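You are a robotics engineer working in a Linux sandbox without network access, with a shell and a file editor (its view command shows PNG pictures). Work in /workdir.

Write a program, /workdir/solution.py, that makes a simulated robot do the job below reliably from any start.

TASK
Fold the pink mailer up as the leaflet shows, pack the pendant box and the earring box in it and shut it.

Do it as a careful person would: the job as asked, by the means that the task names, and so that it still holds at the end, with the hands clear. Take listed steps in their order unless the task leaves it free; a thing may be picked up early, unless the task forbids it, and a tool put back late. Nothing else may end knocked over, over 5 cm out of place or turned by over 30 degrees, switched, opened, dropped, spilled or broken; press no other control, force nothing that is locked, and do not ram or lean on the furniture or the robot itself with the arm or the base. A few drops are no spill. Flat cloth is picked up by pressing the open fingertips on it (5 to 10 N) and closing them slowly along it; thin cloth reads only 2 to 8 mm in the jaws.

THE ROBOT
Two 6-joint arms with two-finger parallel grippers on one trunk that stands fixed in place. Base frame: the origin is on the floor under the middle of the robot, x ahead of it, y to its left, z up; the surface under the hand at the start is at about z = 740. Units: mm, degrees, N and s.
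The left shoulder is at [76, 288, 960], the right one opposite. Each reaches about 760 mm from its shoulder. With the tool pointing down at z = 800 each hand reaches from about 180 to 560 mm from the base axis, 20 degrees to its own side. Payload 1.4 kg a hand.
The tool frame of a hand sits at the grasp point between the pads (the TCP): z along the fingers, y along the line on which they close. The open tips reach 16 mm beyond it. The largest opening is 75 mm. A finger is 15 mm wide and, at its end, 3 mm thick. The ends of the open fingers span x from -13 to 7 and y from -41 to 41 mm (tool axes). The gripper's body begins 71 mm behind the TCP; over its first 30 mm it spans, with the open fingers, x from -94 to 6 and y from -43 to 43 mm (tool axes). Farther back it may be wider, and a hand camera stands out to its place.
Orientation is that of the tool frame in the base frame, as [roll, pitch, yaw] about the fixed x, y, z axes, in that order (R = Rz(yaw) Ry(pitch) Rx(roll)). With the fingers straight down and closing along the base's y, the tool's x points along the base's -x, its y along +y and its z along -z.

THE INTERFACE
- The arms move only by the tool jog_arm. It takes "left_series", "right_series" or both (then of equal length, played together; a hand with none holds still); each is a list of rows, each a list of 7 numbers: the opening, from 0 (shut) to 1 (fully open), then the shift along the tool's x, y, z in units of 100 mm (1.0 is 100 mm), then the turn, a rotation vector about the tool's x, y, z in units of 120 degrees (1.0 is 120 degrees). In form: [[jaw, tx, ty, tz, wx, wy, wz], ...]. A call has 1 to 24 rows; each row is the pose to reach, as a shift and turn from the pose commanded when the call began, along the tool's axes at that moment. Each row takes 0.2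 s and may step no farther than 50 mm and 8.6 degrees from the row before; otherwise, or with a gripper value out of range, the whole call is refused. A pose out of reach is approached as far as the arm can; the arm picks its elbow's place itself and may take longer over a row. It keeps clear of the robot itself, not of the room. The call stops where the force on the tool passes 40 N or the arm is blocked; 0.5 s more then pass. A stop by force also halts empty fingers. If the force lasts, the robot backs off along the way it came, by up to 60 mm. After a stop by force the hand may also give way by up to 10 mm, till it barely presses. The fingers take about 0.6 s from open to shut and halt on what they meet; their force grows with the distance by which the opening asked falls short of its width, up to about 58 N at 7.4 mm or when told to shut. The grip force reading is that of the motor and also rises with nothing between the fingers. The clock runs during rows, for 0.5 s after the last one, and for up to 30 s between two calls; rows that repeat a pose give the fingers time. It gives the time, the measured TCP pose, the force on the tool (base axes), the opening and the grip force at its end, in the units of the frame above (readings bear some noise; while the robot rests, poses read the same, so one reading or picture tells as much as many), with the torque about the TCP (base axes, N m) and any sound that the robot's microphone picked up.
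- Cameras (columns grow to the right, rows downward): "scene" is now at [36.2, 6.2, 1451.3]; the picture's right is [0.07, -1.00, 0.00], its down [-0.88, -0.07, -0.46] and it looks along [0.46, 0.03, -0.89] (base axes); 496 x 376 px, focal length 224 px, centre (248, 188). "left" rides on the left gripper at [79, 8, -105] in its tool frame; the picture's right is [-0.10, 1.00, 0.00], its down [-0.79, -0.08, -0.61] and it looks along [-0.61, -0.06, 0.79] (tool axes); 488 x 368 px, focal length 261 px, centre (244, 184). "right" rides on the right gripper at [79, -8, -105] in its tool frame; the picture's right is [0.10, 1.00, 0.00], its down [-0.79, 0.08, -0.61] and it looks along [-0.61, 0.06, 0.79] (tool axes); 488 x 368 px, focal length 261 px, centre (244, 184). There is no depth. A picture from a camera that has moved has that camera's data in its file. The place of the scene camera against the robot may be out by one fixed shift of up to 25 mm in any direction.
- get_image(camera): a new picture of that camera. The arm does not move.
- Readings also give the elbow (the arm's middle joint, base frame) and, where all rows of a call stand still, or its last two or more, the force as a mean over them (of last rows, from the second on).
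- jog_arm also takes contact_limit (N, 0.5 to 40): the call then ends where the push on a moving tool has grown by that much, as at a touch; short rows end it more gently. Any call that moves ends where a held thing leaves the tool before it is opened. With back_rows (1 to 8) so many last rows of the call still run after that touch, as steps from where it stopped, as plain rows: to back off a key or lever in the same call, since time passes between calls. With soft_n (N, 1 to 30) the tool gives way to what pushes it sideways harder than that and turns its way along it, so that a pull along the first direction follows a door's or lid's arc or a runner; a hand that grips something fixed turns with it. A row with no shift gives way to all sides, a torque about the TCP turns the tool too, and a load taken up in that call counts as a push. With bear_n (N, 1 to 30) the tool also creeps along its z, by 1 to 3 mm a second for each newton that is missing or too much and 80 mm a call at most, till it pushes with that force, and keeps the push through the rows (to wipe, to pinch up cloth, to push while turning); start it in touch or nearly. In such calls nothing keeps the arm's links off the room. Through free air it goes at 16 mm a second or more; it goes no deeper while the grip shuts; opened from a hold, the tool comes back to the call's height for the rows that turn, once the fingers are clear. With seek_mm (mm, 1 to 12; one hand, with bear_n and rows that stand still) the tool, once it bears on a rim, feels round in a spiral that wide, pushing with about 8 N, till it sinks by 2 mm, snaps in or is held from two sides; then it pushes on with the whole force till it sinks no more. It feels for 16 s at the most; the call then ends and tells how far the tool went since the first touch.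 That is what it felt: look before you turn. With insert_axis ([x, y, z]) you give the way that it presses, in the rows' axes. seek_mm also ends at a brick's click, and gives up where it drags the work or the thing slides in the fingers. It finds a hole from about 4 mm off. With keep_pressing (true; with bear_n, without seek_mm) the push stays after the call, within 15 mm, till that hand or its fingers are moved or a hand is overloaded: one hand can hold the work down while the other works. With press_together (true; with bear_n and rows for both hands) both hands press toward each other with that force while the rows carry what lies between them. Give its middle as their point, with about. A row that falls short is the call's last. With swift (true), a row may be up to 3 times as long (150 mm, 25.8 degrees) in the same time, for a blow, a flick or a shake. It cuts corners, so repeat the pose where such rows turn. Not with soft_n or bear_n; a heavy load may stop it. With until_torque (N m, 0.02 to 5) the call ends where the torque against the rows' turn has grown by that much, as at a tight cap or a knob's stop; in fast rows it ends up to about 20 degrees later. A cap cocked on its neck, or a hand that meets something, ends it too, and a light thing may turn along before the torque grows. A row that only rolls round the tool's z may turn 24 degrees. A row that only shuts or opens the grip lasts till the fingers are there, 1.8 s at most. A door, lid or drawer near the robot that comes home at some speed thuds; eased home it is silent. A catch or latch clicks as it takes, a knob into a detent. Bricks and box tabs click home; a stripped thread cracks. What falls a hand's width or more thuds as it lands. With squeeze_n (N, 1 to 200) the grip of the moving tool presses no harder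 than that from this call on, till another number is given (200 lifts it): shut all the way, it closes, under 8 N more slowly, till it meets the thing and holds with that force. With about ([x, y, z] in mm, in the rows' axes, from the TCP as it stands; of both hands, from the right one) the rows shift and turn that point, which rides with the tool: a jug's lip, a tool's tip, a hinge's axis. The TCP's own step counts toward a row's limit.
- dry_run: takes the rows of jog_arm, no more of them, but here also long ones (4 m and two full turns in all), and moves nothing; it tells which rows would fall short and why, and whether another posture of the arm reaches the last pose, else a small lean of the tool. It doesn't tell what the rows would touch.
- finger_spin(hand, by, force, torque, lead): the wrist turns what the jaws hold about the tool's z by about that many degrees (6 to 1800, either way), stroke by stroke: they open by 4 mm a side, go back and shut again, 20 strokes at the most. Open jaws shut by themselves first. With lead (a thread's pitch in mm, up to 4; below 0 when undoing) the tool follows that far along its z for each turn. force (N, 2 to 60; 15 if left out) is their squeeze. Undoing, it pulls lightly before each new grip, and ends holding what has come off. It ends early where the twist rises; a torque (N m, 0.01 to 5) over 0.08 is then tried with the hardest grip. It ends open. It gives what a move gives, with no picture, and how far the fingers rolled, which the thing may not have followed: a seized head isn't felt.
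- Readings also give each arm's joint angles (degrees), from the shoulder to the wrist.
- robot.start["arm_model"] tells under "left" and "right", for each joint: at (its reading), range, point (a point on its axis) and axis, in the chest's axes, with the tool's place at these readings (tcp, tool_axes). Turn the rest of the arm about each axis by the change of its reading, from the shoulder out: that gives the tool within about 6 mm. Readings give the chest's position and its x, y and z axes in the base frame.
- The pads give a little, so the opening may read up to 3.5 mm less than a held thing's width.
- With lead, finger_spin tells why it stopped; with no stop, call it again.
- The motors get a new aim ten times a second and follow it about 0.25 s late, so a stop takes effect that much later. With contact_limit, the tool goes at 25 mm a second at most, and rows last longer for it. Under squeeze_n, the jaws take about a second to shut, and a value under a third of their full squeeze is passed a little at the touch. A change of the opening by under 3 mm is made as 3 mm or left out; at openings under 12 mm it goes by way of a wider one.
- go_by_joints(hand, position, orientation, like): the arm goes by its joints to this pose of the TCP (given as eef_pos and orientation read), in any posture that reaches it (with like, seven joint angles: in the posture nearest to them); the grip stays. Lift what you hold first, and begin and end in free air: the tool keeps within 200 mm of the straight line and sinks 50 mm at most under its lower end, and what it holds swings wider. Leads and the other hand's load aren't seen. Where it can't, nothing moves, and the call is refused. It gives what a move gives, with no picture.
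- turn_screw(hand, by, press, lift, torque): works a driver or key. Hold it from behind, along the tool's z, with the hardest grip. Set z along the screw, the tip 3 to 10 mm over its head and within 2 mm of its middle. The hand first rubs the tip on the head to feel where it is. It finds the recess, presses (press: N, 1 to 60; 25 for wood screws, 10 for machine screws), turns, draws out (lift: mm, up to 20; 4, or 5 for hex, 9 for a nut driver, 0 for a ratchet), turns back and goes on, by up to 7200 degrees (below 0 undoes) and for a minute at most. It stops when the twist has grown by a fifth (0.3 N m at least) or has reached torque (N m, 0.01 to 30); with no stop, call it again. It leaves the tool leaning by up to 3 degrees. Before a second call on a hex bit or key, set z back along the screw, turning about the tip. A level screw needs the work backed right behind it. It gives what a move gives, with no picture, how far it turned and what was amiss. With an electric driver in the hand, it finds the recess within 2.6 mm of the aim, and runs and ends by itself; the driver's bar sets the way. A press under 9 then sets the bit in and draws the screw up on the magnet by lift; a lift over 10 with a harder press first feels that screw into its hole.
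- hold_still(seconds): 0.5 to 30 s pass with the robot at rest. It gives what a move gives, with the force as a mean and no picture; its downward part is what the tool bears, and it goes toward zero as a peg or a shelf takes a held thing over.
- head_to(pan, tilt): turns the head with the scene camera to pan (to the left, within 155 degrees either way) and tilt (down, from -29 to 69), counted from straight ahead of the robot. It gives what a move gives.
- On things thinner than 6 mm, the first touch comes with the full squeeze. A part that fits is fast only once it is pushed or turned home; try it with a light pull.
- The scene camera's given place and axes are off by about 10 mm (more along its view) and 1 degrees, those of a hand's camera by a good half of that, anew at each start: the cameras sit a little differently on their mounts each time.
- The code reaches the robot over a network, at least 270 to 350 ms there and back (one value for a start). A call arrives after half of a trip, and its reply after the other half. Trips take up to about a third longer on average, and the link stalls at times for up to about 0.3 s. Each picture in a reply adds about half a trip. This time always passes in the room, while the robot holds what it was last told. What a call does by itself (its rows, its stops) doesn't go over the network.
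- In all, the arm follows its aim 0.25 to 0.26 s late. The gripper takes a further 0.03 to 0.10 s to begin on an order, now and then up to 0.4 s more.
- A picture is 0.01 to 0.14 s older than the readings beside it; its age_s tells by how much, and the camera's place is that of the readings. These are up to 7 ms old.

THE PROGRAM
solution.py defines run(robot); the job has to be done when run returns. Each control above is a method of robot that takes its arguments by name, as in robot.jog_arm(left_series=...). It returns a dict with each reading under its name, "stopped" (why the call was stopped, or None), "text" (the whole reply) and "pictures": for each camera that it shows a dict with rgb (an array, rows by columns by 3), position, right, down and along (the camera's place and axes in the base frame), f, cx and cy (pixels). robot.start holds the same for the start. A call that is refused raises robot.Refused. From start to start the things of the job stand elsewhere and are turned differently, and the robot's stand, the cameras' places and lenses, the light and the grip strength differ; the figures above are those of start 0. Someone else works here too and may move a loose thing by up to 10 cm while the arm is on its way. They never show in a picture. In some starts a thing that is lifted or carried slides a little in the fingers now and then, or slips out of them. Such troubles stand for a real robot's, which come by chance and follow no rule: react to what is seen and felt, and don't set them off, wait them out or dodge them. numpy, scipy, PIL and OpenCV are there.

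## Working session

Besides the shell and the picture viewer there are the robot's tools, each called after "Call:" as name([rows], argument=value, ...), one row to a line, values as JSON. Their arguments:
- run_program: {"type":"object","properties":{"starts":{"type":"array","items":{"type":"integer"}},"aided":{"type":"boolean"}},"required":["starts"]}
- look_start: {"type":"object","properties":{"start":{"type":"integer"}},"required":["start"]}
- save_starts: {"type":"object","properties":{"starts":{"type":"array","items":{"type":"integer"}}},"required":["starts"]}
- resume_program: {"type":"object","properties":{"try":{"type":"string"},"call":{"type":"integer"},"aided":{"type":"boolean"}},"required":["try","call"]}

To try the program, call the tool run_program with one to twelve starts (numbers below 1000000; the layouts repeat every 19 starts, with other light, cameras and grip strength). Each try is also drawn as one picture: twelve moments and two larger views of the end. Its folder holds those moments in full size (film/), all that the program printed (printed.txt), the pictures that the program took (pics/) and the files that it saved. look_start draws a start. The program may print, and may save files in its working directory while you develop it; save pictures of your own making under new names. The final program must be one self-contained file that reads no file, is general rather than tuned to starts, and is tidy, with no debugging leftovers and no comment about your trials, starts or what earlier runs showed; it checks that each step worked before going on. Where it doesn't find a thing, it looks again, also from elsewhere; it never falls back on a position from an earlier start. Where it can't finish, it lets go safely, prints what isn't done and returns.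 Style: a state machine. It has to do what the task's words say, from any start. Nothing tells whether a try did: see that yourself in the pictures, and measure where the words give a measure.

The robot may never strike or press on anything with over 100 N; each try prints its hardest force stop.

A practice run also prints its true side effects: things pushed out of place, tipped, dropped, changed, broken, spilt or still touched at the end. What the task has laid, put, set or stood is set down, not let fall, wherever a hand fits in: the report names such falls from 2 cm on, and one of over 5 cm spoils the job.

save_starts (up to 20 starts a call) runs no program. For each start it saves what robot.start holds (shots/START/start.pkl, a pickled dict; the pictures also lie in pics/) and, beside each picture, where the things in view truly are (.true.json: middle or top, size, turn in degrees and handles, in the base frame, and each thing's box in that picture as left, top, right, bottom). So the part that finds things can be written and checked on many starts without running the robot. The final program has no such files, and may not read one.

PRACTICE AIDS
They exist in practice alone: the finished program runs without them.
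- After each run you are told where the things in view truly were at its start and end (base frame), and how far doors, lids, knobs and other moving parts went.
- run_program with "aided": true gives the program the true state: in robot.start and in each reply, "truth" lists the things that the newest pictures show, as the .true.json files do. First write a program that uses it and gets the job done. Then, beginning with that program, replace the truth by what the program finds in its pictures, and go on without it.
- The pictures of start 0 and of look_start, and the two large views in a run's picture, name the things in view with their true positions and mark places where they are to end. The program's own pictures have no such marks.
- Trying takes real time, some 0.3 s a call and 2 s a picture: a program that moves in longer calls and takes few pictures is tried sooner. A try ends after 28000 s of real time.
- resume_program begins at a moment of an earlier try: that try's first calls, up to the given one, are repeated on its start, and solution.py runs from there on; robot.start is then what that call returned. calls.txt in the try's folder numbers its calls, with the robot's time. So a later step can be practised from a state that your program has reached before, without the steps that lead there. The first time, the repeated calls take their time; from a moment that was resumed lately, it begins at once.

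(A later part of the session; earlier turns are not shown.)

```bash
cd /workdir; cat src/i_folds.py src/k_job.py
```

```text
# ---------------------------------------------------------------- the folds

class Folds(Holds):
    """The strokes that fold the mailer. Each is done by one hand, while the other holds if need be."""

    # -- getting under the flat card

    def hook(self, hand, edge, azimuth, angle=30, press=20):
        """One fingertip pins the card behind a crease while the other draws the panel's edge up."""
        out, axis, half = heading(azimuth), heading(azimuth + 90), 37.0

        def aim(axes, swing=0, width=half, force=0, share=1.0, jaw=None):
            way = np.sign(axes[:, 1] @ out)
            pin = corner(axes, -EZ) * EX - way * width * EY
            point, axes = pin + way * width * (1 - share) * EY, turn(-swing * axis) @ axes
            place = vec(*edge, CARD) - 2 * half * out + axes @ (point - pin)
            return Aim(place, axes, 2 * width if jaw is None else jaw, -force * EZ, point)

        ways = list(itertools.product(range(-30, 31, 10), (90, -90)))
        starts = [turn(2.4 * axis) @ turn(tilt * out) @ tool(azimuth + side) for tilt, side in ways]
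        axes = self.best(hand, [[aim(axes, swing, force=press) for swing in (0, angle)] for axes in starts],
                         bias=[(tilt / 15) ** 2 for tilt, _ in ways])[0].axes
        feeler = aim(axes, -2, share=-1).moved(2.6 * EZ)
        self.approach(hand, feeler.moved(7 * out + 30 * EZ), feeler.moved(7 * out + 3 * EZ), within=1.2)
        self.move(least=3, **{hand: [feeler.moved(7 * out, force=-2.5 * EZ), feeler.moved(-3 * out, force=-2.5 * (EZ + out))]})
        shift = (self.where(hand, feeler.point) - feeler.place) * [1, 1, 0]
        self.move(least=2, **{hand: [aim(axes, force=force, share=share).moved(shift)
                                     for force, share in ((press / 2, .2), (press, .6))]})
        width = min(half, (self.grip(hand, 0, 7) or 70) / 2)
        self.move(step=24, **{hand: [aim(axes, swing, width, press, jaw=0).moved(shift) for swing in (0, angle)]})
        self.grip(hand, OPEN)
        self.move(**{hand: [aim(axes, .6 * angle).moved(shift), aim(axes, .5 * angle).moved(shift + 45 * EZ)]})

    def scoop(self, name, edge, depth, axes):
        """Aims that slip one finger under a panel's raised edge, tilt the panel and close on it."""
        jaw, edge, out, folds = 24, vec(*edge, 0), PANELS[name].outward, {name: 40}
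        lower = corner(axes, -EZ) * EX - np.sign(axes[2, 1]) * jaw / 2 * EY
        held = self.mailer.folded(folds).place(name, edge - depth * out + CARD / 2 * EZ)
        aim = Aim(edge + 7 * out + FINGER * abs(axes[2, 1]) * EZ, axes, jaw, point=lower)
        return [aim, aim.moved(-13 * out + 1.5 * EZ), Aim(held, axes, jaw, EZ - out, lower, folds),
                Aim(held, axes, CARD + 2, EZ - out, lower * EX, folds)]

    def lift(self, hand, name, edge, depth, wall, grips, force, squeeze, pins):
        """Slips under a hooked panel, grips it and swings it up with its wall.

        The best of the `grips` is taken: a skew at the start, and how far the card turns between the pads after that.
        """
        options = []
        for skew, twist in grips:
            aims = self.scoop(name, edge, depth, tool(180, 50, 90 * SIDE[hand]) @ turn(skew * EY))
            for angle, share in ((13, 1), (30, 1), (50, 1), (70, 1), (96, 1), (70, 0), (50, 0)):
                folds = {**aims[3].folds, wall: angle, **({"lid": 6} if wall == "back wall" else {})}
                aim = self.riding(aims[3], name, aims[3].folds, folds)
                aims.append(replace(aim, jaw=0, axes=aim.axes @ turn(twist * angle / 90 * EY),
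                                    force=share * force * self.mailer.folded(folds).frames[name][0][:, 2]))
            options.append(aims)
        aims = self.best(hand, options, [name])
        self.pin(OTHER[hand], pins, aims[2::2], wall, 100)
        self.approach(hand, aims[0].moved(25 * EZ), aims[0].moved(5 * EZ), within=1.2)
        self.move(least=4, **{hand: [aims[0].moved(-3 * EZ, force=-1.5 * EZ)]})
        shift = (self.where(hand, aims[0].point) - aims[0].place) * EZ
        self.move(least=2, **{hand: [aims[0].moved(shift + 2 * EZ)]})
        self.settle(hand, 1)
        self.move(step=4, least=2, **{hand: [aim.moved(shift) for aim in aims[1:4]]})
        self.grip(hand, 0, squeeze)
        self.move(step=10, **{hand: aims[4:]})
        self.move(least=3, **{hand: [replace(aims[-1], jaw=40), aims[-1].drawn_back(50, jaw=40)]})

    # -- the back and front walls

    def lift_back_wall(self):
        self.lift("left", "left lid wing", (180, 131.3), 25, "back wall",
                  itertools.product((-35, -25, -15, -5), (30, 45, 60, 75)), 2, 5, list(itertools.product((-45, -30, -15), (-45, -20, 0))))

    def lift_front_wall(self):
        self.lift("right", "right front ear", (-104, -130), 35, "front wall",
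                  itertools.product((-10, 0, 10, 20), (-30, -45, -60, -75)), 4, 20, list(itertools.product((-5, 5), (45, 20, 0))))

    def push_back_wall(self, hand, deep):
        """Pushes the back wall and lid over from behind; `deep`, so far that the wall stays upright afterwards."""
        s, start = SIDE[hand], self.mailer.folds["back wall"]

        def mark(angle, folds=None):
            point = np.interp(angle, (63, 75, 95, 115), (170, 150, 128, 109)), np.interp(angle, (63, 95, 115), (65, 42, 25))
            moment = np.interp(angle, (130, 150, 165), (140, 800, 950))
            return self.mark_on("back wall", angle, (point[0], s * point[1]), moment, folds=folds)

        angles = [*np.linspace(start + 15, 130, max(2, int((135 - start) / 17))), *((145, 158, 168) if deep else (140,))]
        marks = [mark(start).ahead()] + [mark(angle) for angle in angles]
        splayed = {f"{side} back ear": -42 for side in SIDE} if deep else {}
        out = [mark(angle, splayed) for angle in ((135, 112, 100) if deep else (115, 95, 78))]
        aims = self.plan(hand, marks + out[:2] + [out[2].ahead(25)], ["lid", "back wall", f"{hand} lid wing", f"{hand} back ear"])
        aims, out = aims[:-3], aims[-3:]
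        self.pin(OTHER[hand], [(x, -s * y) for x, y in ((-10, 143), (10, 143))] + [(0, -s * 180)] * (not deep),
                 aims, "back wall", angles[-1] + 3)
        self.approach(hand, aims[0], within=2.5)
        self.move(step=7, **{hand: aims[1:-2]})
        for _ in range(3):
            self.move(step=5, **{hand: [aims[-2], aims[-1].moved(5 * marks[-1].mailer.frames["back wall"][0][:, 0])]})
            if not deep or (self.where(hand, aims[-1].point) - aims[-1].place)[2] < 5:
                break
            self.move(step=8, **{hand: [aims[-4].pushing(2 * marks[-4].way)]})
        self.move(**{hand: [aim.slack() for aim in aims[-2:-1] + out]})

    def nudge_back_wall(self, hand):
        """Sets the back wall upright again, so that its ear lies within the side wall."""
        point = (104, SIDE[hand] * 62)
        marks = [self.mark_on("back wall", min(self.mailer.folds["back wall"], 88), point).ahead(12),
                 replace(self.mark_on("back wall", 96, point), force=2.5)]
        self.push(hand, marks, ["back wall", f"{hand} back ear"], 0)

    def fold_ear(self, hand, ear):
        start, point = self.mailer.folds[ear], (75 if "back" in ear else -82, SIDE[hand] * 124)
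        angles = np.linspace(start + 15, 166, int((166 - start) / 17))
        marks = [self.mark_on(ear, start, point).ahead()] + [self.mark_on(ear, angle, point, 45) for angle in angles]
        self.push(hand, marks, [ear], np.sum(angles < 92))

    def open_wing(self, hand):
        """Pushes a lid wing back flat, out of the way of the ear and the side wall."""
        wing = f"{hand} lid wing"
        start, point = self.mailer.folds[wing], (182, SIDE[hand] * 120)
        marks = [self.mark_on(wing, angle, point, 70, way=-1) for angle in (start, start - 15, -15, -35, -50)]
        self.push(hand, [marks[0].ahead()] + marks[1:], [wing], 1)

    # -- the side walls

    def on_side_wall(self, side, x, outer, rolled, radius, lean, out, jaw, force, finger):
        """An aim with the inner face of one finger on the inner wall, `radius` mm from its crease."""
        s, folds = SIDE[side], dict(zip(side_wall(side), (outer, rolled / 2, rolled / 2)))
        axes, shift = self.mailer.folded(folds).frames[f"{side} inner wall"]
        return Aim(shift + axes @ vec(x, s * (INNER_HINGE + radius), 0), turn(-s * out * EX) @ tool(180, lean, 180), jaw,
                   force * axes[:, 2], vec(2, finger * s * jaw / 2, 0), folds)

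    def raise_side_wall(self, hand):
        """While the other hand lifts the mailer a little, slips a finger under the side wall, and then raises it."""
        other, options = OTHER[hand], []
        for x, lean in itertools.product((-10, 0), (20, 26, 32, 38)):
            under = self.on_side_wall(hand, x, 0, 0, 46, 0, 52, 44, 0, 1).moved(8 * EZ)
            stages = ((12, 22, 0, 52), (30, 24, .3, 50), (50, 24, .6, 44), (70, 24, 1, 36), (90, 26, 1, 30), (90, 55, 1, 26))
            options.append([under.moved(28 * SIDE[hand] * EY), under]
                           + [self.on_side_wall(hand, x, outer, rolled, 44, share * lean, out, 26, .8, 1)
                              for outer, rolled, share, out in stages])
        aims = self.best(hand, options, side_wall(hand) + ears(hand))
        self.approach(hand, aims[0].moved(20 * EZ), aims[0])
        held = self.now(other)
        self.move(least=3, **{other: [held, held.moved(22 * EZ)]})
        self.settle(other, 2)
        self.move(step=8, **{hand: aims[1:2]})
        self.move(least=3, **{other: [held, held.pushing(self.holds[other].force)]})
        self.move(step=10, **{hand: aims[2:]})
        self.move(**{hand: [aim.slack() for aim in (aims[-2], aims[-3], aims[-3].drawn_back(45))]})

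    def roll_side_wall(self, hand, from_above):
        """Rolls the inner wall over the ears between the open jaws, unless it lies there, and squeezes it in."""
        s, names, options = SIDE[hand], side_wall(hand), []
        outer, top, inner = (self.mailer.folds[name] for name in names)
        rolled, done = min(top + inner, 50), dict.fromkeys(names, 90)
        stages = ((min(outer, 70) - 12, rolled, 20, 0), (min(outer, 70) + 10, rolled, 20, .8), (90, rolled + 12, 15, 1),
                  (90, 65, 8, 1.7), (90, 90, 0, 2), (90, 112, 0, 2), (90, 135, 0, 2))
        for x, lean in itertools.product((-10, 0, 8), (30, 36, 42)):
            astride = Aim(vec(x, s * WALL_MIDDLE, 32), tool(180, lean, 180), 70, point=2 * EX, folds=done)
            rolling = [self.on_side_wall(hand, x, a, b, 42, lean, out, 74, force, -1) for a, b, out, force in stages]
            options.append(([astride.drawn_back(65)] if from_above else rolling)
                           + [astride, replace(astride, place=vec(x, s * WALL_MIDDLE, 18), jaw=56, point=0 * EX)])
        *aims, low = self.best(hand, options, names + ears(hand))
        self.approach(hand, aims[0], within=3)
        self.move(step=7, **{hand: aims[1:]})
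        self.grip(hand, 0, 16)
        self.grip(hand, 56)
        self.move(step=5, **{hand: [low]})
        if DOUBLE_WALL[0] < self.grip(hand, 0) < DOUBLE_WALL[1]:
            return self.seat_tabs(hand, replace(low, jaw=0))
        self.grip(hand, 70)
        self.move(**{hand: [low.drawn_back(75, jaw=70)]})

    def seat_tabs(self, hand, aim):
        """The jaws hold the tabs over their slots. With the squeeze eased they slide down, and drag the tabs in.

        If these have not clicked by then, a press on top of the wall drives them home.
        """
        clicks, down = self.clicks, aim.moved(-8 * EZ, force=-21 * EZ)
        self.grip(hand, 0, 5)
        self.move(least=8, **{hand: [down, down]})
        self.move(least=3, **{hand: [down.slack()]})
        self.grip(hand, 30)
        self.move(**{hand: [aim.drawn_back(75, jaw=30)]})
        if self.clicks < clicks + 2:
            top = Aim(vec(0, aim.place[1], WALL_TOP + 1), aim.axes, 3, point=corner(aim.axes, -EZ) * EX)
            self.move(least=3, **{hand: [top.moved(14 * EZ)]})
            self.settle(hand, 1.5)
            self.move(least=3, **{hand: [top.pushing(-3 * EZ), top.pushing(-16 * EZ)]})
            self.move(least=3, **{hand: [top, top.moved(15 * EZ)]})

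    # -- the lid

    def fold_tuck_flap(self, hand):
        """Grips the tuck flap from the side, and folds it over while it pulls the lid back against it."""
        s, name, depth, options = SIDE[hand], "tuck flap", 26, []
        axes, shift = self.mailer.frames[name]
        start = np.array([self.mailer.folds["lid"], self.mailer.folds[name]])
        stages = [(*(start + share * ((-33, 138) - start)), 4.5 * min(1, .3 + 1.5 * share))
                  for share in np.linspace(0, 1, 10)[1:]] + [(-20, 95, 1.5), (-10, 58, 0)]
        for skew, flip in itertools.product((0, 8, 16, 24, 32), (1, -1)):
            y, z = flip * EZ, vec(-sin(skew), -s * cos(skew), 0)
            aim = Aim(shift + axes @ vec(TUCK_HINGE + 33, s * (72.8 - depth), CARD / 2),
                      axes @ np.column_stack([np.cross(y, z), y, z]), 30)
            options.append([aim.drawn_back(depth + 20), aim] + [
                replace(self.riding(aim, name, {}, {"lid": lid, name: tuck}), jaw=0,
                        force=-force * self.mailer.folded({"lid": lid}).frames["lid"][0][:, 2]) for lid, tuck, force in stages])
        aims = self.best(hand, options, [name])
        self.approach(hand, aims[0])
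        self.move(step=8, **{hand: aims[1:2]})
        self.grip(hand, 0)
        self.move(**{hand: aims[2:]})
        self.move(least=3, **{hand: [replace(aims[-1], jaw=30), aims[-1].drawn_back(depth + 25, jaw=30)]})

    def fold_wing(self, hand):
        """Folds a lid wing over with one finger, and then pinches it flat on the lid to set its crease."""
        s, wing, options = SIDE[hand], f"{hand} lid wing", []
        start, lid = min(self.mailer.folds[wing], 60), self.mailer.folds["lid"]
        stages = [(start - 28, 0, 0), (start, 0, 0)] + [
            (angle, 1.8 + .4 * (angle > 100), np.interp(angle, (42, 125), (6, -2))) for angle in np.linspace(start + 20, 125, 6)]
        for lean, camera, spin in itertools.product((38, 46, 54, 62, 70, 78), (-90, 90), (0, -15, 15)):
            axes, aims = turn(spin * s * EZ) @ tool(camera, lean, 90 * s), []
            for angle, force, give in stages:
                mark = self.mark_on(wing, angle, (168, s * (WING_HINGE + 40)), folds={"lid": lid + give})
                jaw = 74 if angle < 120 else 66
                point = vec(2, -np.sign(axes[0, 1]) * (jaw / 2 + np.interp(angle, (0, 60, 110), (6, 2, 0))), 0)
                aims.append(Aim(mark.place, axes, jaw, force * mark.way, point))
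            pinch = Aim(self.mailer.place("lid", (166, s * 46, 4)), tool(camera, lean, 90 * s), 50, point=2 * EX)
            options.append(aims + [pinch, replace(pinch, jaw=6)])
        aims = self.best(hand, options, [wing, "lid"])[:-1]
        self.approach(hand, aims[0], within=2.5)
< truncated lines 234-264 >
...ns.append(onto + [first, span((level + 50) / 2, 88, 37, .5, 2), span(49, 124, 30, 0, 2.5),
                                   span(58, 124, 30, 1.2, 2), span(70, 124, 30, 1.6, 1)])
        aims = self.best(hand, options, ["lid", "tuck flap"])
        self.approach(hand, aims[0])
        self.move(step=6, **{hand: aims[1:3]})
        self.grip(hand, aims[2].jaw, 15)
        for aim in aims[3:]:
            self.move(step=3, least=5, **{hand: [aim]})
        self.move(least=4, **{hand: [replace(aims[-1], jaw=aims[-1].jaw + 20)]})
        self.move(step=8, **{hand: [aims[-1].slack().drawn_back(45, jaw=aims[-1].jaw + 20)]})


# ---------------------------------------------------------------- the state machine

MOST_ATTEMPTS = 5
LOOK = "see how the mailer stands"


@dataclass
class Station:
    """A part of the table where the arms reach a group of folds well."""
    name: str
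    x: tuple             # the least and the best distance ahead
    y: tuple             # the best and the most distance to the left
    depth: float         # the least distance from the table's edge
    room: float          # the least gap to the board and the boxes
    reach: float = 1e3   # the most distance from FAR_REACH

    def cost(self, x, y, front_edge):
        beyond = [self.x[0] - x, y - self.y[1], front_edge + self.depth - x, np.hypot(x - FAR_REACH[0], y - FAR_REACH[1]) - self.reach]
        return ((x - self.x[1]) / 25) ** 2 + ((y - self.y[0]) / 60) ** 2 + sum((np.maximum(b, 0) / 4) ** 2 for b in beyond)


FAR_REACH = (30, -60)  # the right hand lifts the front wall only while the mailer is near enough to this point
NEAR = Station("the back wall", (285, 310), (190, 260), 85, 30)
FAR = Station("the front wall", (360, 385), (190, 250), 108, 30, 450)
RIGHT = Station("the right wall", (365, 385), (190, 250), 80, 45)
LEFT = Station("the left wall", (360, 380), (110, 135), 75, 25)
LAST = Station("the lid", (415, 425), (110, 160), 80, 25)


@dataclass
class State:
    name: str
    hand: str                                    # the hand that acts
    act: Callable
    outcome: dict = field(default_factory=dict)  # how the creases that it changes should stand afterwards
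    alone: bool = False                          # the other hand has to let go first
    checked: bool = True                         # a look follows
    lets_go: bool = True                         # the hand that acts has to let go first


class Job(Packing):
    """Goes from state to state. Which one is due follows from what was last seen and felt, so a failed one recurs."""

    def __init__(self, robot):
        super().__init__(robot)
        self.calibrated = self.creased = self.pressed = self.finished = False
        self.tabs = dict.fromkeys(SIDE, 0)  # how many tabs of each side wall have clicked into their slots
        self.attempts = Counter()
        self.unsure, self.last_hand = None, "left"

    def run(self):
        while state := next(self.agenda(), None):
            self.attempts[state.name] += 1
            if self.attempts[state.name] > MOST_ATTEMPTS:
                return self.give_up(state)
            try:
                self.perform(state)
            except (Trouble, self.robot.Refused) as trouble:
                self.recover(state, trouble)
        print("The mailer is folded, packed and shut.")

    def perform(self, state):
        if state.checked:
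            self.last_hand = state.hand
            self.unsure = {name: (min(angle, self.mailer.folds[name]) - 12, max(angle, self.mailer.folds[name]) + 12)
                           for name, angle in state.outcome.items() if name not in self.fixed}
        if self.calibrated and (state.alone or not self.holding(OTHER[state.hand])):
            self.clear(OTHER[state.hand])
        if state.lets_go:
            self.release(state.hand)
        state.act()
        self.mailer = self.mailer.folded(state.outcome)

    def recover(self, state, trouble):
        """Draws the hands that hold nothing out of the card, and checks where the mailer is."""
        print(f"Could not {state.name}: {trouble}.")
        for hand, arm in self.arms.items():
            with suppress(Trouble, self.robot.Refused):
                if self.mailer and not (self.holding(hand) or arm.load):
                    self.withdraw(hand)
        if self.calibrated:
            self.unsure = self.unsure or {}
            self.relocate()

    def withdraw(self, hand):
        arm = self.arms[hand]
        for _ in range(2):
            if self.room(hand, arm.q[None], arm.opening, self.obstacles(hand))[0] > 12:
                break
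            aim = self.now(hand)
            self.move(least=2, **{hand: [aim]})
            self.grip(hand, min(OPEN, arm.opening + 16) if arm.opening > 2 else 0)
            self.move(step=8, **{hand: [aim.drawn_back(45, jaw=arm.jaw).moved(10 * EZ)]})

    def give_up(self, state):
        for step in [self.put_box_back] * bool(self.cargo) + [partial(self.clear, hand) for hand in SIDE]:
            with suppress(Trouble, self.robot.Refused):
                step()
        left = [f"the {name} is not packed" for name in SLOTS if name not in self.packed] + ["the mailer is not shut"]
        print(f"Gave up trying to {state.name}; {', '.join(left)}.")

    # -- which state is due

    def agenda(self):
        """The states that remain, in their order. Only the first is acted on before the list is drawn up anew."""
        if not self.calibrated:
            yield State("survey the table", "left", self.prepare, checked=False)
        if self.unsure is not None:
            hand = OTHER[self.last_hand] if self.holding(self.last_hand) else self.last_hand
            yield State(LOOK, hand, partial(self.inspect, hand), alone=self.attempts[LOOK] > 1, checked=False)
        if not self.creased:
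            yield from self.end_walls()
        for side in ("right", "left"):
            if not self.latched(side):
                yield from self.side(side)
        if len(self.packed) < len(SLOTS):
            yield from self.boxes()
        if not (self.pressed and self.tucked() and self.mailer.folds["lid"] > 80):
            yield from self.lid()
        if self.holds:
            hand = next(iter(self.holds))
            yield State("let go", hand, partial(self.release, hand), {"lid": 90})
        if not self.finished:
            yield State("stand clear", "left", self.finish, checked=False)

    def end_walls(self):
        folds = self.mailer.folds
        if folds["back wall"] < 52:
            yield from self.placed(NEAR)
            if folds["back wall"] < 28:
                if folds["left lid wing"] < 6:
                    yield State("hook the left lid wing", "left", partial(self.hook, "left", (180, 131.3), 90),
                                {"left lid wing": 11}, True)
                yield State("lift the back wall", "left", self.lift_back_wall,
                            {"back wall": 42, "lid": 0, "left lid wing": 18}, True)
            yield State("push the back wall up", "left", partial(self.push_back_wall, "left", False),
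                        {"back wall": 70, "lid": 0}, True)
        if folds["front wall"] < 28:
            yield from self.placed(FAR)
            if folds["right front ear"] < 6:
                yield State("hook the right front ear", "left", partial(self.hook, "left", (-80, -135), -90),
                            {"right front ear": 11}, True)
            yield State("lift the front wall", "right", self.lift_front_wall,
                        {"front wall": 47, "right front ear": 18}, True)
        yield State("crease the back wall", "left", self.crease_back_wall,
                    {"back wall": 90, "lid": 0, "left back ear": -28, "right back ear": -28}, True)

    def side(self, side):
        folds, other = self.mailer.folds, OTHER[side]
        if self.latched(other):
            yield from self.held(other, "wall")
        elif self.holding(other) != "clasp" or folds["front wall"] < 78:
            if folds[f"{side} outer wall"] < 5:
                yield from self.placed(RIGHT)
            yield State("clasp the front wall", other, partial(self.clasp, other), {"front wall": 89}, True)
        if folds[f"{side} outer wall"] < 28:
            if folds[f"{side} lid wing"] > 8:
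                yield State(f"open the {side} lid wing", side, partial(self.open_wing, side), {f"{side} lid wing": -5})
            for ear in ears(side):
                if folds[ear] < 78:
                    yield State(f"fold the {ear} in", side, partial(self.fold_ear, side, ear),
                                {ear: 84, "back wall": folds["back wall"] - 4 * ("back" in ear)})
            if not self.latched(other) and folds["back wall"] < 84:
                yield State("set the back wall upright", side, partial(self.nudge_back_wall, side), {"back wall": 89})
            if self.latched(other):
                yield from self.placed(LEFT)
            yield State(f"raise the {side} wall", side, partial(self.raise_side_wall, side),
                        dict(zip(side_wall(side), (46, 11, 11))))
        yield State(f"roll the {side} wall", side, partial(self.latch, side), dict.fromkeys(side_wall(side), 90))

    def boxes(self):
        if self.cargo:
            yield State(f"put the {self.cargo[1]} in", self.cargo[0], partial(self.put_box, self.cargo[0]), alone=True)
        if not self.packed:
            yield from self.placed(LAST)
        for name in SLOTS:
            if name not in self.packed:
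                hand = "left" if name in self.blocks and self.blocks[name].y > self.mailer.y + 90 else "right"
                yield State(f"pack the {name}", hand, partial(self.take_box, hand, name), {}, True, False)

    def lid(self):
        folds = self.mailer.folds
        if not self.holds:
            yield from self.placed(LAST)
        if not self.tucked() and (folds["tuck flap"] < 50 or folds["right lid wing"] < 83):
            yield from self.held("left", "wall")
            if folds["tuck flap"] < 50:
                yield State("fold the tuck flap", "right", partial(self.fold_tuck_flap, "right"), {"lid": -4, "tuck flap": 57})
            yield State("fold the right lid wing", "right", partial(self.fold_wing, "right"),
                        {"lid": folds["lid"], "right lid wing": 92})
        yield from self.held("right", "rim")
        if not self.tucked():
            if folds["left lid wing"] < 83:
                yield State("fold the left lid wing", "left", partial(self.fold_wing, "left"),
                            {"lid": folds["lid"], "left lid wing": 92})
            if folds["lid"] < 38:
                yield State("lower the lid", "left", partial(self.press_lid, "left", 84, 1.9), {"lid": 46})
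            yield State("tuck the flap in", "left", partial(self.tuck_in, "left"), {"lid": 63, "tuck flap": 104})
        yield State("press the lid shut", "left", self.shut, {"lid": 90, "tuck flap": 90})

    def held(self, hand, kind):
        if self.holding(hand) != kind:
            take = self.take_wall if kind == "wall" else self.take_rim
            yield State(f"hold the {hand} {kind}", hand, partial(take, hand), {}, self.holding(OTHER[hand]) != "clasp", False)

    def placed(self, station):
        name, goal = f"move the mailer to work on {station.name}", self.best_place(station)
        askew = abs(wrap(self.mailer.yaw)) > 5
        amiss = norm(goal.origin - self.mailer.origin) > 12 and self.unfit(station, self.mailer) > self.unfit(station, goal) + 4
        if (askew or amiss) and self.attempts[name] < MOST_ATTEMPTS:
            sides = [side for side in ("right", "left") if self.latched(side)]
            if sides:
                hand = next((side for side in sides if self.holding(side) == "wall"), sides[-1 if self.mailer.y > 120 else 0])
                yield from self.held(hand, "wall")
                yield State(name, hand, partial(self.drag, hand, goal), alone=True, lets_go=False)
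            yield State(name, "left", partial(self.carry, goal), {}, True)

    def unfit(self, station, mailer):
        cramped = max(station.room - self.gap(mailer, SIZES), 0), max(14 - self.gap(mailer, ["leaflet"]), 0)
        return station.cost(mailer.x, mailer.y, self.front_edge) + sum((lack / 5) ** 2 for lack in cramped)

    def best_place(self, station):
        places = sorted(itertools.product(range(270, 480, 10), range(40, 290, 10)),
                        key=lambda place: station.cost(*place, self.front_edge))
        least, best = np.inf, None
        for place in itertools.takewhile(lambda place: station.cost(*place, self.front_edge) < least, places):
            mailer = Mailer(*place, 0, self.mailer.folds)
            if (unfit := self.unfit(station, mailer)) < least:
                least, best = unfit, mailer
        return best

    def latched(self, side):
        return self.tabs[side] >= 2 and self.rolled(side)

    def rolled(self, side):
        outer, top, inner = (self.mailer.folds[name] for name in side_wall(side))
        return outer > 72 and top + inner > 144

    def tucked(self):
        """Left to itself the flap springs far back, so only behind the front wall does it stay bent in."""
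        return self.mailer.folds["lid"] > 56 and self.mailer.folds["tuck flap"] > 80

    # -- actions

    def prepare(self):
        self.survey()
        self.calibrate()
        self.calibrated = True

    def inspect(self, hand):
        """Looks at the creases that are unsure. After a look that made no sense, all loose ones are, more each time."""
        slack, unsure = 25 * (self.attempts[LOOK] - 1), dict(self.unsure)
        for name, fold in self.mailer.folds.items():
            if slack and name not in self.fixed:
                low, high = unsure.get(name, (fold, fold))
                unsure[name] = max(min(low, fold - slack), -45), min(max(high, fold + slack), 140)
        self.look(hand, unsure)
        self.unsure, self.attempts[LOOK] = None, 0
        for side in filter(self.latched, SIDE):
            self.fixed.update(side_wall(side) + ears(side))
        if all(map(self.latched, SIDE)):
            self.fixed.update(("front wall", "back wall"))
        self.mailer = self.mailer.folded(dict.fromkeys(self.fixed, 90))

    def crease_back_wall(self):
        self.push_back_wall("left", True)
        self.creased = True

    def latch(self, side):
        before = self.clicks - self.tabs[side] * self.rolled(side)
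        self.unsure.update(zip(side_wall(side), ((0, 90), (0, 95), (0, 95))))
        try:
            self.roll_side_wall(side, self.rolled(side))
        finally:
            self.tabs[side] = self.clicks - before
        if self.tabs[side] < 2:
            raise Trouble(f"the tabs of the {side} wall have not clicked")
        self.unsure = {}

    def shut(self):
        self.pressed = self.press_lid("left", 91, 8) < 4

    def finish(self):
        self.clear(*SIDE)
        self.finished = True
```

```bash
cd /workdir; cat src/f_watch.py; sed -n 95,218p src/b_arm.py
```

```text
# ---------------------------------------------------------------- looking

LEANS = [(0, 0)] + list(itertools.product((12, 24, 36, 46, 55, 64), range(0, 360, 20)))
POSES = np.array([tool(camera, *lean) for camera in range(0, 360, 15) for lean in LEANS])
GAZE = vec(-sin(20), 0, cos(20))            # a hand's camera sees best along this way, past the fingertips
EFFORT = np.array([2, 1.5, 1.5, 1, 1, .6])  # how much a degree of each joint counts
HEAD_POSES = [(10, 62), (-25, 58), (40, 58), (10, 45)]
HAND_DOUBT, SCENE_DOUBT = (1, .25), (3, .2)  # of a calibrated camera's place, in mm and degrees
CALIBRATION_VIEWS = 11


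def corner(axes, way):
    """The point of the shut fingertips that leads when they move that way."""
    lead = np.clip(np.einsum("...i,...ij->...j", way, axes) / .15, -1, 1)
    return vec(1.75 + 6.25 * lead[..., 0], 2 * lead[..., 1], 0)


class Watch(Motion):
    """Keeps the models of the cameras, the mailer and the other things true to the pictures."""

    def __init__(self, robot):
        super().__init__(robot)
        self.casts, self.blocks, self.front_edge = {}, {}, None
        self.scene_error = np.zeros(3), np.eye(3)
        self.fixed = set()  # creases that are locked at a right angle

    def blockers(self, camera, q=None):
        """The parts of the robot that may block a camera's sight; of its own arm, the hand at the readings q."""
        parts = [part for arm in self.arms.values() if arm.hand != camera for part in arm.blockers(arm.q, arm.opening)]
        return parts + (self.arms[camera].blockers(q, self.arms[camera].opening)[:3] if camera in SIDE else [])

    def view(self, camera, doubt=None):
        picture = self.robot.get_image(camera=camera)["pictures"][camera]
        if camera not in self.casts:
            self.casts[camera] = colour_cast(picture)
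        if camera in SIDE:
            q = self.arms[camera].q
            pose, blockers, doubt = self.arms[camera].camera(q), self.blockers(camera, q), doubt or HAND_DOUBT
        else:
            (place, axes), (shift, twist) = given_pose(picture), self.scene_error
            pose, blockers, doubt = (place + shift, axes @ twist), self.blockers(camera), doubt or SCENE_DOUBT
        return View(picture, *pose, blockers, doubt, self.casts[camera], self.things.get("leaflet"))

    def viewpoints(self, hand, target, distances, poses):
        """Postures in free air in which the hand's camera faces a point from one of these distances."""
        arm = self.arms[hand]
        postures = np.concatenate([arm.posture(target - poses @ (arm.mount[0] + distance * GAZE - TIP), poses)
                                   for distance in distances])
        postures = postures[joint_margin(postures) > 10]
        if len(postures):
            postures = postures[self.room(hand, postures, arm.jaw, self.obstacles(hand)[::2]) > 45]
        if not len(postures):
            raise Trouble(f"the {hand} hand finds no place to look from")
        return postures

    def camera_at(self, hand, q):
        return Camera(self.robot.start["pictures"][hand], *self.arms[hand].camera(q), self.blockers(hand, q))

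    # -- the table

    def survey(self):
        """Finds the flat blank, the leaflet, the board, the boxes and the table's edge with the scene camera."""
        self.mailer = None
        for hand in SIDE:
            self.park(hand)
        for pan, tilt in HEAD_POSES:
            self.robot.head_to(pan=pan, tilt=tilt)
            view = self.view("scene", (.01, .01))
            mailer, score = find_mailer(view, Mailer(400, 100, 0), 280, 180)
            if score > .6:
                self.mailer, _ = refine(mailer, [view], {"place": 10, "yaw": 3}, (15, 8))
                return self.note_things(view)
        raise Trouble("the mailer is nowhere in sight")

    def note_things(self, view):
        self.front_edge = find_front_edge(view)
        leaflet, score = find_leaflet(view, self.mailer)
        if score > 1:
            self.things["leaflet"] = leaflet
        for name in SIZES:
            block, score = find_block(view, Block(name, 400, -150, 0, 0 if name == "board" else SIZES["board"][2]), 330)
            if score > .7:
                self.note(block)

    def note(self, block):
        self.blocks[block.name], self.things[block.name] = block, block.outline()
        if block.floor == CARD:
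            del self.things[block.name]

    # -- the cameras' and arms' errors

    def calibrate(self):
        """Looks at the flat blank from many sides and touches it with either hand, and fits the arms' errors."""
        sightings, touches = ({hand: [] for hand in SIDE} for _ in range(2))
        before = self.view("scene")
        for hand, arm in self.arms.items():
            self.grip(hand, 0)
            postures = self.viewpoints(hand, self.mailer.world((50, 0, 0)), (210, 300), POSES[::5])
            apart = 1e4 - 1e3 * arm.frame(postures)[1][:, 2, 2] - norm(postures - arm.q)
            while len(sightings[hand]) < CALIBRATION_VIEWS and apart.max() > 0:
                q = postures[apart.argmax()]
                if self.camera_at(hand, q).edges(self.mailer).length.sum() < 750:
                    apart[apart.argmax()] = 0
                    continue
                apart = np.minimum(apart, norm((postures - q) * EFFORT))
                self.swing(hand, q, 0)
                sightings[hand] += self.sight(hand)
                self.fit_errors(sightings, touches)
            if len(sightings[hand]) < CALIBRATION_VIEWS:
                raise Trouble(f"the {hand} hand has too few views of the blank")
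            touches[hand] = [self.touch(hand, lean) for lean in (10, 45)]
            self.park(hand)
        view = self.view("scene", (20, 1))
        if self.fit_errors(sightings, touches) > 6 or np.mean(view.evidence * before.evidence < 0) > .01:
            raise Trouble("the views of the blank do not agree")
        refine(self.mailer, [view], {}, (45, 30, 20, 12, 8, 5, 4, 4))
        (shift, twist), (place, axes) = self.scene_error, view.given
        self.scene_error = shift + view.place - place, twist @ axes.T @ view.axes
        self.note_things(view)

    def sight(self, hand):
        """The readings, the camera's pose against the blank and that pose's weights, if the blank fits the picture."""
        view = self.view(hand, (15, 3))
        _, covariance = refine(self.mailer, [view], {}, (45, 30, 20, 12, 8, 5, 3, 2, 2))
        whiten = np.linalg.inv(np.linalg.cholesky(covariance[-6:, -6:] + np.diag(np.repeat([.5, .12], 3) ** 2)))
        sighting = (self.arms[hand].q, self.mailer.local(view.place), self.mailer.axes.T @ view.axes,
                    whiten @ np.kron(np.eye(2), self.mailer.axes))
        return [sighting] if view.misfit(self.mailer)[0] < .01 else []

    def touch(self, hand, lean):
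        """Touches the blank lightly. Gives the readings there, and the point of the tool that touched."""
        leans, places = (10, 25, 35, 45, 55), list(itertools.product((-40, 0, 40), range(-180, 181, 60)))
        aims = [Aim(vec(*place, CARD), axes, point=corner(axes, -EZ)) for place in places
                for axes in (self.mailer.axes.T @ tool(180, angle, 125 * SIDE[hand]) for angle in leans)]
        postures = np.array([self.posture(hand, aim) for aim in aims])
        room = np.minimum(3 * joint_margin(postures), self.arms[hand].clearance(postures, 0, ROBOT_BODY)[1])
        aim = aims[np.argmax(np.minimum(room, 50) - np.tile(np.abs(np.subtract(leans, lean)), len(places)) / 2)]
        self.travel(hand, aim.moved(30 * EZ))
        self.move(step=5, least=3, **{hand: [aim.moved(3 * EZ), aim.moved(-3 * EZ, force=-2.5 * EZ)]})
        touched = self.arms[hand].strained(), TIP + aim.point
        self.move(**{hand: [aim.moved(35 * EZ)]})
        return touched

    def fit_errors(self, sightings, touches):
        """Fits both arms' errors and the blank's pose to the sightings and touches. Gives the worst miss, in sigmas."""
        pose = np.array([self.mailer.x, self.mailer.y, self.mailer.yaw])

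        def misses(x):
            mailer, found = Mailer(*x[:3]), [(x[:3] - pose) / [40, 40, 4], x[3:] / np.tile(ERROR_SIZES, 2)]
            for arm, errors in zip(self.arms.values(), x[3:].reshape(2, -1)):
                if sightings[arm.hand]:
                    q, places, axes, whiten = map(np.array, zip(*sightings[arm.hand]))
                    place, turns = arm.camera(q, errors)
                    off = np.c_[places - mailer.local(place), rotvec(axes @ turns.transpose(0, 2, 1) @ mailer.axes)]
                    found.append(np.einsum("nij,nj->ni", whiten, off).ravel())
                if touches[arm.hand]:
                    q, points = map(np.array, zip(*touches[arm.hand]))
                    tcp, axes = arm.frame(q, errors)
                    found.append((tcp[:, 2] + dot(axes[:, 2], points) - TABLE - CARD) / .4)
            return np.concatenate(found)

        fit = least_squares(misses, np.r_[pose, *(arm.errors for arm in self.arms.values())], loss="soft_l1", f_scale=2)
        self.mailer = Mailer(*fit.x[:3])
        for arm, errors in zip(self.arms.values(), fit.x[3:].reshape(2, -1)):
            arm.errors = errors
        return np.abs(fit.fun).max()

    # -- the mailer, as it is folded

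    def relocate(self):
        """Looks for the mailer anew with the scene camera, if it is not where it is thought to be."""
        view = self.view("scene")
        share, _ = view.misfit(self.mailer)
        if share > .02:
            mailer, _ = refine(find_mailer(view, self.mailer, 140, 45)[0], [view], {"place": 10, "yaw": 3}, (12, 8, 5))
            if view.misfit(mailer)[0] < min(.7 * share, .04):
                self.mailer = mailer

    def glance(self, hand):
        """Just before a touch, trims the mailer's pose to what the hand's camera sees."""
        view = self.view(hand)
        mailer, _ = refine(self.mailer, [view], {"place": 2.5, "yaw": .8})
        share, area = view.misfit(mailer)
        if share > .015:
            moved, _ = refine(self.mailer, [view], {"place": 7, "yaw": 2.5}, (16, 10, 6, 4, 2.5, 2))
            if view.misfit(moved)[0] < share / 2:
                mailer, (share, area) = moved, view.misfit(moved)
        if share * area > 800 and share > .05 or norm(mailer.origin - self.mailer.origin) > 14:
            raise Trouble("the mailer is not where it was")
        self.mailer = mailer

    def viewpoint(self, hand, creases, known, views):
        """A new posture, near if possible, in which the hand's camera adds most to what is known of the pose and creases."""
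        arm, count = self.arms[hand], 3 + len(CREASES)
        panels = [name for crease in creases for name in riders(crease)[:3]] or PANELS
        postures = self.viewpoints(hand, self.mailer.outline(panels)[:, :3].mean(0), (180, 280), POSES[::4])
        efforts = norm((postures - arm.q) * EFFORT)
        for view in views:
            efforts += 500 * (norm(arm.camera(postures)[0] - view.place) < 90)
        order = efforts.argsort()

        def cost(k):
            camera = self.camera_at(hand, postures[k])
            e = camera.edges(self.mailer)
            rows = np.c_[camera.slopes(self.mailer, e)] / (2.5 * e.noise[:, None])
            weights = rows.T @ rows + block_diag(np.linalg.inv(known), np.diag(np.repeat(HAND_DOUBT, 3) ** -2.0))
            return norm(vagueness(np.linalg.inv(weights)[:count, :count], creases)) + efforts[k] / 250

        return postures[min(order[np.unique(np.int32(np.linspace(0, 1, 70) ** 2 * (len(order) - 1)))], key=cost)]

    def look(self, hand, unsure):
        """Finds the mailer's pose, and each unsure crease's angle within its range, from up to three viewpoints."""
        count, views = 3 + len(CREASES), []
        unsure = {name: unsure[name] for name in CREASES if name in unsure and not name.endswith("top")}
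        doubt = {name: 2.5 for name, fold in self.mailer.folds.items()
                 if (abs(fold) > 3 or name == "lid") and name not in self.fixed and not name.endswith("top")}
        doubt.update(dict.fromkeys(unsure, 8), place=8, yaw=2.5)
        known = np.diag(doubts(doubt) ** 2)

        def fit(*reaches):
            mailer, covariance = refine(self.mailer, views, doubt, reaches)
            vague = [name for name, sigma in zip(CREASES, np.diag(covariance)[3:] ** .5) if sigma > 1.5 and name not in unsure]
            self.mailer = mailer.folded({name: self.mailer.folds[name] for name in vague})
            return covariance[:count, :count]

        while len(views) < 2 * bool(unsure) or len(views) < 3 and vagueness(known, unsure).max() > 1:
            self.swing(hand, self.viewpoint(hand, unsure, known, views), self.arms[hand].jaw)
            views.append(self.view(hand))
            fit(16, 10, 6, 4)
            for name, limits in unsure.items():
                inner = name.replace("outer", "inner")
                if inner != name and inner in unsure:
                    self.mailer = sweep(self.mailer, views, {name: limits, inner: unsure[inner]})
                    limits = self.mailer.folds[name] - 8, min(self.mailer.folds[name] + 8, 91)
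                self.mailer = sweep(self.mailer, views, {name: limits})
            known = fit(6, 4, 2.5, 2)
        if any(share > .04 and share * area > 500 for share, area in (view.misfit(self.mailer) for view in views)):
            raise Trouble("the mailer does not look as expected")


def vagueness(covariance, creases):
    """How unsure the mailer's pose and these creases are, against what will do."""
    sigma = np.diag(covariance) ** .5
    return np.r_[sigma[:3] / [1.6, 1.6, .7], [sigma[3 + CREASES.index(name)] / 1.8 for name in creases]]



def hand_balls(opening):
    """Balls that outline a hand, in the tool frame."""
    points = [sheet(vec(-94, -max(45, opening / 2 + 27), z), 100 * EX, 2 * max(45, opening / 2 + 27) * EY, 25)
              for z in (-71, -101)]
    for s, depth in itertools.product((1, -1), (0, 20, 40, 60, 85)):
        y = s * (opening / 2 + 1.5 + .29 * depth)
        points.append(line([5.5, y, 16 - depth], [-6.5 - depth, y, 16 - depth], 25))
    return np.r_[balls(np.concatenate(points)), [[81, 0, -108, 23], [30, 0, -108, 6], [-44, 0, -130, 32]]]


def link_balls(chain):
    """Balls that outline an arm from its shoulder to its wrist."""
    places = [chain.wrist, chain.wrist - 55 * chain.swing, chain.knuckle]
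    places += [chain.knuckle + (chain.elbow - chain.knuckle) * t for t in (.2, .4, .6, .8, 1)]
    places += [chain.elbow + (chain.shoulder - chain.elbow) * t for t in (.25, .5)]
    places = np.stack(places, -2)
    return np.concatenate([places, np.full(places.shape[:-1] + (1,), 38.0)], -1)


class Arm:
    """One arm: what its motors read, what it was last told, and how its true pose differs.

    `errors` holds the joints' offsets (0:6), the shift and turn of the camera on its mount (6:12),
    those of the whole arm (12:18), and how much more than FLEX the big and small joints sag (18:20).
    """

    def __init__(self, hand, start):
        self.hand, self.errors = hand, np.zeros(20)
        self.read(start)
        chain, (place, axes) = Chain(hand, self.q), given_pose(start["pictures"][hand])
        self.mount = chain.axes.T @ (place - chain.tcp), chain.axes.T @ axes
        self.jaw = self.asked = min(self.opening, OPEN)  # the opening that is planned, and the one last sent
        self.drift = np.zeros(6)
        self.load, self.squeeze = 0.0, None  # the radius of what the fingers carry, and how hard they hold it
        self.halt()

    def read(self, reply):
        axes = Rotation.from_euler("xyz", reply[self.hand + "_orientation"], degrees=True).as_matrix()
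        self.q = inverse(self.hand, np.array(reply[self.hand + "_eef_pos"], float), axes)
        self.opening = reply[self.hand + "_opening"]

    def halt(self):
        """After a stop, the robot's command is where the arm stands."""
        self.command, self.target = self.q.copy(), self.q.copy()
        self.trim, self.push, self.has_let_go = np.zeros(6), np.zeros(6), False

    def resume(self):
        """The robot may change its command as the jaws let go. In free air, that shows as an unexplained lag."""
        expected = self.q + PLAY * self.drift
        changed = self.has_let_go and (np.abs(self.command - expected - self.trim) > 2 * PLAY + .25).any()
        if changed:
            self.command, self.trim = expected, np.zeros(6)
        self.has_let_go = False
        return changed

    def sag(self, q, errors):
        return errors[:6] + FLEX * (1 + np.repeat(errors[18:], 3)) * Chain(self.hand, q).weight()

    def frame(self, q, errors=None):
        """True place and axes of the tool at the readings q."""
        errors = self.errors if errors is None else errors
        chain, tilt = Chain(self.hand, q + self.sag(q, errors)), turn(errors[15:18])
        return PIVOT + (chain.tcp - PIVOT) @ tilt.T + errors[12:15], tilt @ chain.axes

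    def tip(self, q=None):
        tcp, axes = self.frame(self.q if q is None else q)
        return tcp + axes @ TIP, axes

    def strained(self):
        """The readings at which the free arm would stand as it now does under its load."""
        return self.q - FLEX * STIFFNESS * (self.command - self.q - PLAY * self.drift - self.trim)

    def camera(self, q, errors=None):
        errors = self.errors if errors is None else errors
        tcp, axes = self.frame(q, errors)
        return tcp + axes @ (self.mount[0] + errors[6:9]), axes @ turn(errors[9:12]) @ self.mount[1]

    def posture(self, tip, axes):
        """The readings at which the fingertips truly have this pose."""
        tilt = turn(self.errors[15:18])
        q = inverse(self.hand, PIVOT + (tip - axes @ TIP - PIVOT - self.errors[12:15]) @ tilt, tilt.T @ axes)
        return q - self.sag(q - self.errors[:6], self.errors)

    def outline(self, q, opening):
        """Balls that outline the hand and the arm in one posture."""
        (tcp, axes), hand = self.frame(q), hand_balls(opening)
        return np.r_[np.c_[tcp + hand[:, :3] @ axes.T, hand[:, 3]], link_balls(Chain(self.hand, q))]

    def blockers(self, q, opening):
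        """Sets of balls whose hulls cover the arm in a picture: the fingers, the hand's body, its camera, the links."""
        (tcp, axes), chain, parts = self.frame(q), Chain(self.hand, q), []
        for s in (1, -1):
            parts.append([(x, s * (opening / 2 + y), 16 - depth, 2) for depth in (0, 87) for x in (7, -7 - depth)
                          for y in (0, 2 + .3 * depth)])
        parts += [[(x, y, z, 3) for x in (6, -94) for y in (-62, 62) for z in (-71, -101)],
                  [(-14, 0, -108, 8), (60, 0, -108, 8)], [(70, 0, -108, 27), (85, 0, -108, 27)]]
        parts = [np.c_[tcp + np.array(part)[:, :3] @ axes.T, np.array(part)[:, 3]] for part in parts]
        joints = [tcp + axes @ [-44, 0, -115], chain.wrist, chain.knuckle, chain.elbow, chain.shoulder]
        return parts + [balls(line(a, b, 50), r) for a, b, r in zip(joints, joints[1:], (38, 45, 50, 60))]

    def clearance(self, postures, opening, obstacles):
        """For each posture, how far the fingers and the rest of the arm keep from the obstacle balls."""
        (tcp, axes), links = self.frame(postures), link_balls(Chain(self.hand, postures))
        tcp, axes, links, points, radii = map(np.float32, (tcp, axes, links, obstacles[:, :3], obstacles[:, 3]))
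        found = []
        for batch in np.array_split(np.arange(len(tcp)), min(len(tcp), len(tcp) * len(points) // 40000 + 1)):
            fingers, rest = hand_distance((points - tcp[batch, None]) @ axes[batch], float(opening))
            centres = links[batch, :, :3]
            squares = (dot(centres, centres)[..., None] - 2 * centres @ points.T).min(1) + dot(points, points)
            rest = np.minimum(rest, np.sqrt(np.abs(squares)) - links[0, 0, 3])
            found.append([(fingers - radii).min(1), (rest - radii).min(1)])
        return np.concatenate(found, 1, dtype=float)

    def headroom(self, postures, opening):
        """For each posture, how far the fingers and the rest of the arm keep from the table and the room's sides."""
        (tcp, axes), hand = self.frame(postures), hand_balls(opening)
        links = link_balls(Chain(self.hand, postures))
        centres = np.concatenate([tcp[:, None] + hand[:, :3] @ axes.transpose(0, 2, 1), links[..., :3]], 1)
        room = np.minimum(centres[..., 2] - TABLE, ROOM_SIDE - np.abs(centres[..., 1])) - np.r_[hand[:, 3], links[0, :, 3]]
        tips = np.r_[hand[:, 2] > -40, np.zeros(links.shape[1], bool)]
        return room[:, tips].min(1), room[:, ~tips].min(1)
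```

```bash
cd /workdir; grep -n "Could not\|short\|robot's body" runs/103_start9/out.txt | cut -c1-400 | head; grep -n "MARK\|mark" runs/103_start9/out.txt | tail -5 | cut -c1-200; cat dev/j1.py | head -120
```

```text
99:TEXT 371 ["left hand out of reach, approached as far as the arm can: row 7 (row 7: the arm would meet the robot's body; short by 13.0 mm and 2.0 degrees)"]
102:Could not roll the left wall: an arm stopped: it fell short of its aim.
103:TEXT 372 ["left hand out of reach, approached as far as the arm can: row 1 (row 1: the arm would meet the robot's body; short by 4.0 mm and 0.0 degrees)"]
108:Could not see how the mailer stands: the left hand finds no free way.
109:TEXT 374 ["left hand out of reach, approached as far as the arm can: row 1 (row 1: the arm would meet the robot's body; short by 5.0 mm and 1.0 degrees)"]
114:Could not see how the mailer stands: the left hand finds no free way.
115:TEXT 376 ["left hand out of reach, approached as far as the arm can: row 1 (row 1: the arm would meet the robot's body; short by 5.0 mm and 1.0 degrees)"]
120:Could not see how the mailer stands: the left hand finds no free way.
121:TEXT 382 ["left hand out of reach, approached as far as the arm can: row 1 (row 1: the arm would meet the robot's body; short by 5.0 mm and 1.0 degrees)"]
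class D(Job):
    """logs"""
    def true(s):
        m, T = true_mailer(s.robot.truth.values(), s.mailer); last = max(t['n'] for t in s.robot.truth.values())
        p = true_mailer([t for t in s.robot.truth.values() if t['n'] >= min(last, getattr(s, 'since', 0))], m)[0]; return p
    def accept(s, hand, costs, aims):
        z = aims[len(aims) // 2].axes[:, 2]
        print(f'   plan {hand[0]} cost', np.minimum(costs, 999).round().astype(int), f'lean {np.degrees(np.arccos(-z[2])):.0f} to {atan2(-z[1], -z[0]):.0f} cam {atan2(aims[len(aims) // 2].axes[1, 0], aims[len(aims) // 2].axes[0, 0]):.0f}')
        super().accept(hand, costs, aims)
    def view(s, camera, doubt=None):
        v = super().view(camera, doubt); s.since = s.since if getattr(s, 'seen', 0) else s.robot.n; s.seen = getattr(s, 'seen', []) + [v]; return v
    def report(s, tag):
        fits = ' '.join('%.3f/%d' % (a, b / 1000) for a, b in (v.misfit(s.mailer) for v in s.seen)); s.seen = []
        if not s.robot.truth: return print('  ', tag, fits, brief(s.mailer))
        t = s.true(); fresh = {k.replace('pink mailer ', '') for k, v in s.robot.truth.items() if v['n'] >= s.since}
        g = getattr(s, 'gauge', np.zeros(3)); d = np.array([s.mailer.x - t.x, s.mailer.y - t.y, s.mailer.yaw - t.yaw]) - g
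        if tag == 'glance' and norm(d * [1, 1, 2]) < 3.5 and max(map(float, re.findall(r'(\S+)/', fits))) < .02: return
        print('  ', tag, fits, 'at', np.array([s.mailer.x, s.mailer.y, s.mailer.yaw]).round(), 'off', d, *([f'{short(k)}={s.mailer.folds[k]:.0f}' + (f'({t.folds[k]:.0f})' if abs(s.mailer.folds[k] - t.folds[k]) > 2.5 and k in fresh else '') for k in CREASES if (abs(t.folds[k]) > 2 or abs(s.mailer.folds[k]) > 2) and k not in s.fixed] if tag == 'look' else []))
    def look(s, hand, unsure):
        s.seen = []
        try: super().look(hand, unsure)
        finally: s.report('look')
    def glance(s, hand):
        s.seen = []
        try: super().glance(hand)
        finally: s.report('glance')
    def relocate(s):
        s.seen = []; super().relocate(); s.report('relocate')
    def fit_errors(s, *a):
        s.worst = super().fit_errors(*a); return s.worst
    def prepare(s):
        super().prepare(); s.seen = []
        if s.robot.truth: t = s.true(); s.gauge = np.array([s.mailer.x - t.x, s.mailer.y - t.y, s.mailer.yaw - t.yaw])
        print('   cal', brief(s.mailer), 'gauge', getattr(s, 'gauge', 0), 'worst %.1f' % s.worst, 'edge', s.front_edge, {k: np.array([b.x, b.y, b.yaw]).round() for k, b in s.blocks.items()}, 'leaflet', s.things.get('leaflet', np.zeros((1, 4)))[:, 0].min().round())
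    def bear_down(s, hand, aim, kind, *a):
        if kind == 'pin': print('   pin at', aim.place[:2])
        super().bear_down(hand, aim, kind, *a)
    def move(s, step=12, least=1, **aims):
        super().move(step, least, **aims)
        if traceback.extract_stack()[-2].name == 'seat_tabs':
            (h, seq), = aims.items(); print('   press', s.where(h, seq[-1].point).round(1), seq[-1].place, s.arms[h].opening, s.arms[h].trim)
    def push(s, *a):
        lag = super().push(*a); print('   lag %.1f' % lag); return lag
    def grip(s, hand, jaw, squeeze=FULL_SQUEEZE):
        o = super().grip(hand, jaw, squeeze)
        if jaw == 0 and o > 1: print(f'   grip {hand[0]} {o}')
        return o
    def note(s, b):
        super().note(b); t = s.robot.truth.get(b.name)
        if t and s.calibrated: print('   box', b.name, np.array([b.x, b.y, b.yaw, b.floor]), 'true', np.array(t['centre']) + np.r_[s.gauge[:2], 0], t['yaw'], t.get('tilt'), 'local', s.mailer.local(b.centre))
    def perform(s, state):
        if not state.name.startswith('see'):
            s.k = getattr(s, 'k', 0) + 1; s.attempts[state.name] -= 1; s.k -= 1; save_mark(s, str(s.k + 1)); s.k += 1; s.attempts[state.name] += 1
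            print(f'{s.k} {state.name} [call {s.robot.n} t {s.robot.last.get("time", 0):.0f} cpu {time.process_time():.0f}]')
            if STOP and re.search(STOP, state.name) or s.attempts[state.name] > REPEATS: raise SystemError('stop')
        if getattr(s, 'troubles', 0) > TROUBLES: raise SystemError('stop')
        super().perform(state)
    def recover(s, state, trouble):
        s.troubles = getattr(s, 'troubles', 0) + 1; print('  !!', [f.name for f in traceback.extract_tb(trouble.__traceback__)][3:]); super().recover(state, trouble)
_resume = Arm.resume
def resume(a):
    lag = a.command - a.q - PLAY * a.drift - a.trim; c = _resume(a)
    if c: print('   resync', a.hand[0], lag)
    return c
Arm.resume = resume
def body(s):
    s.troubles = 0; s.run()
def run(robot): launch(robot, D, body)
STOP, TROUBLES, REPEATS = '', 3, 3
```

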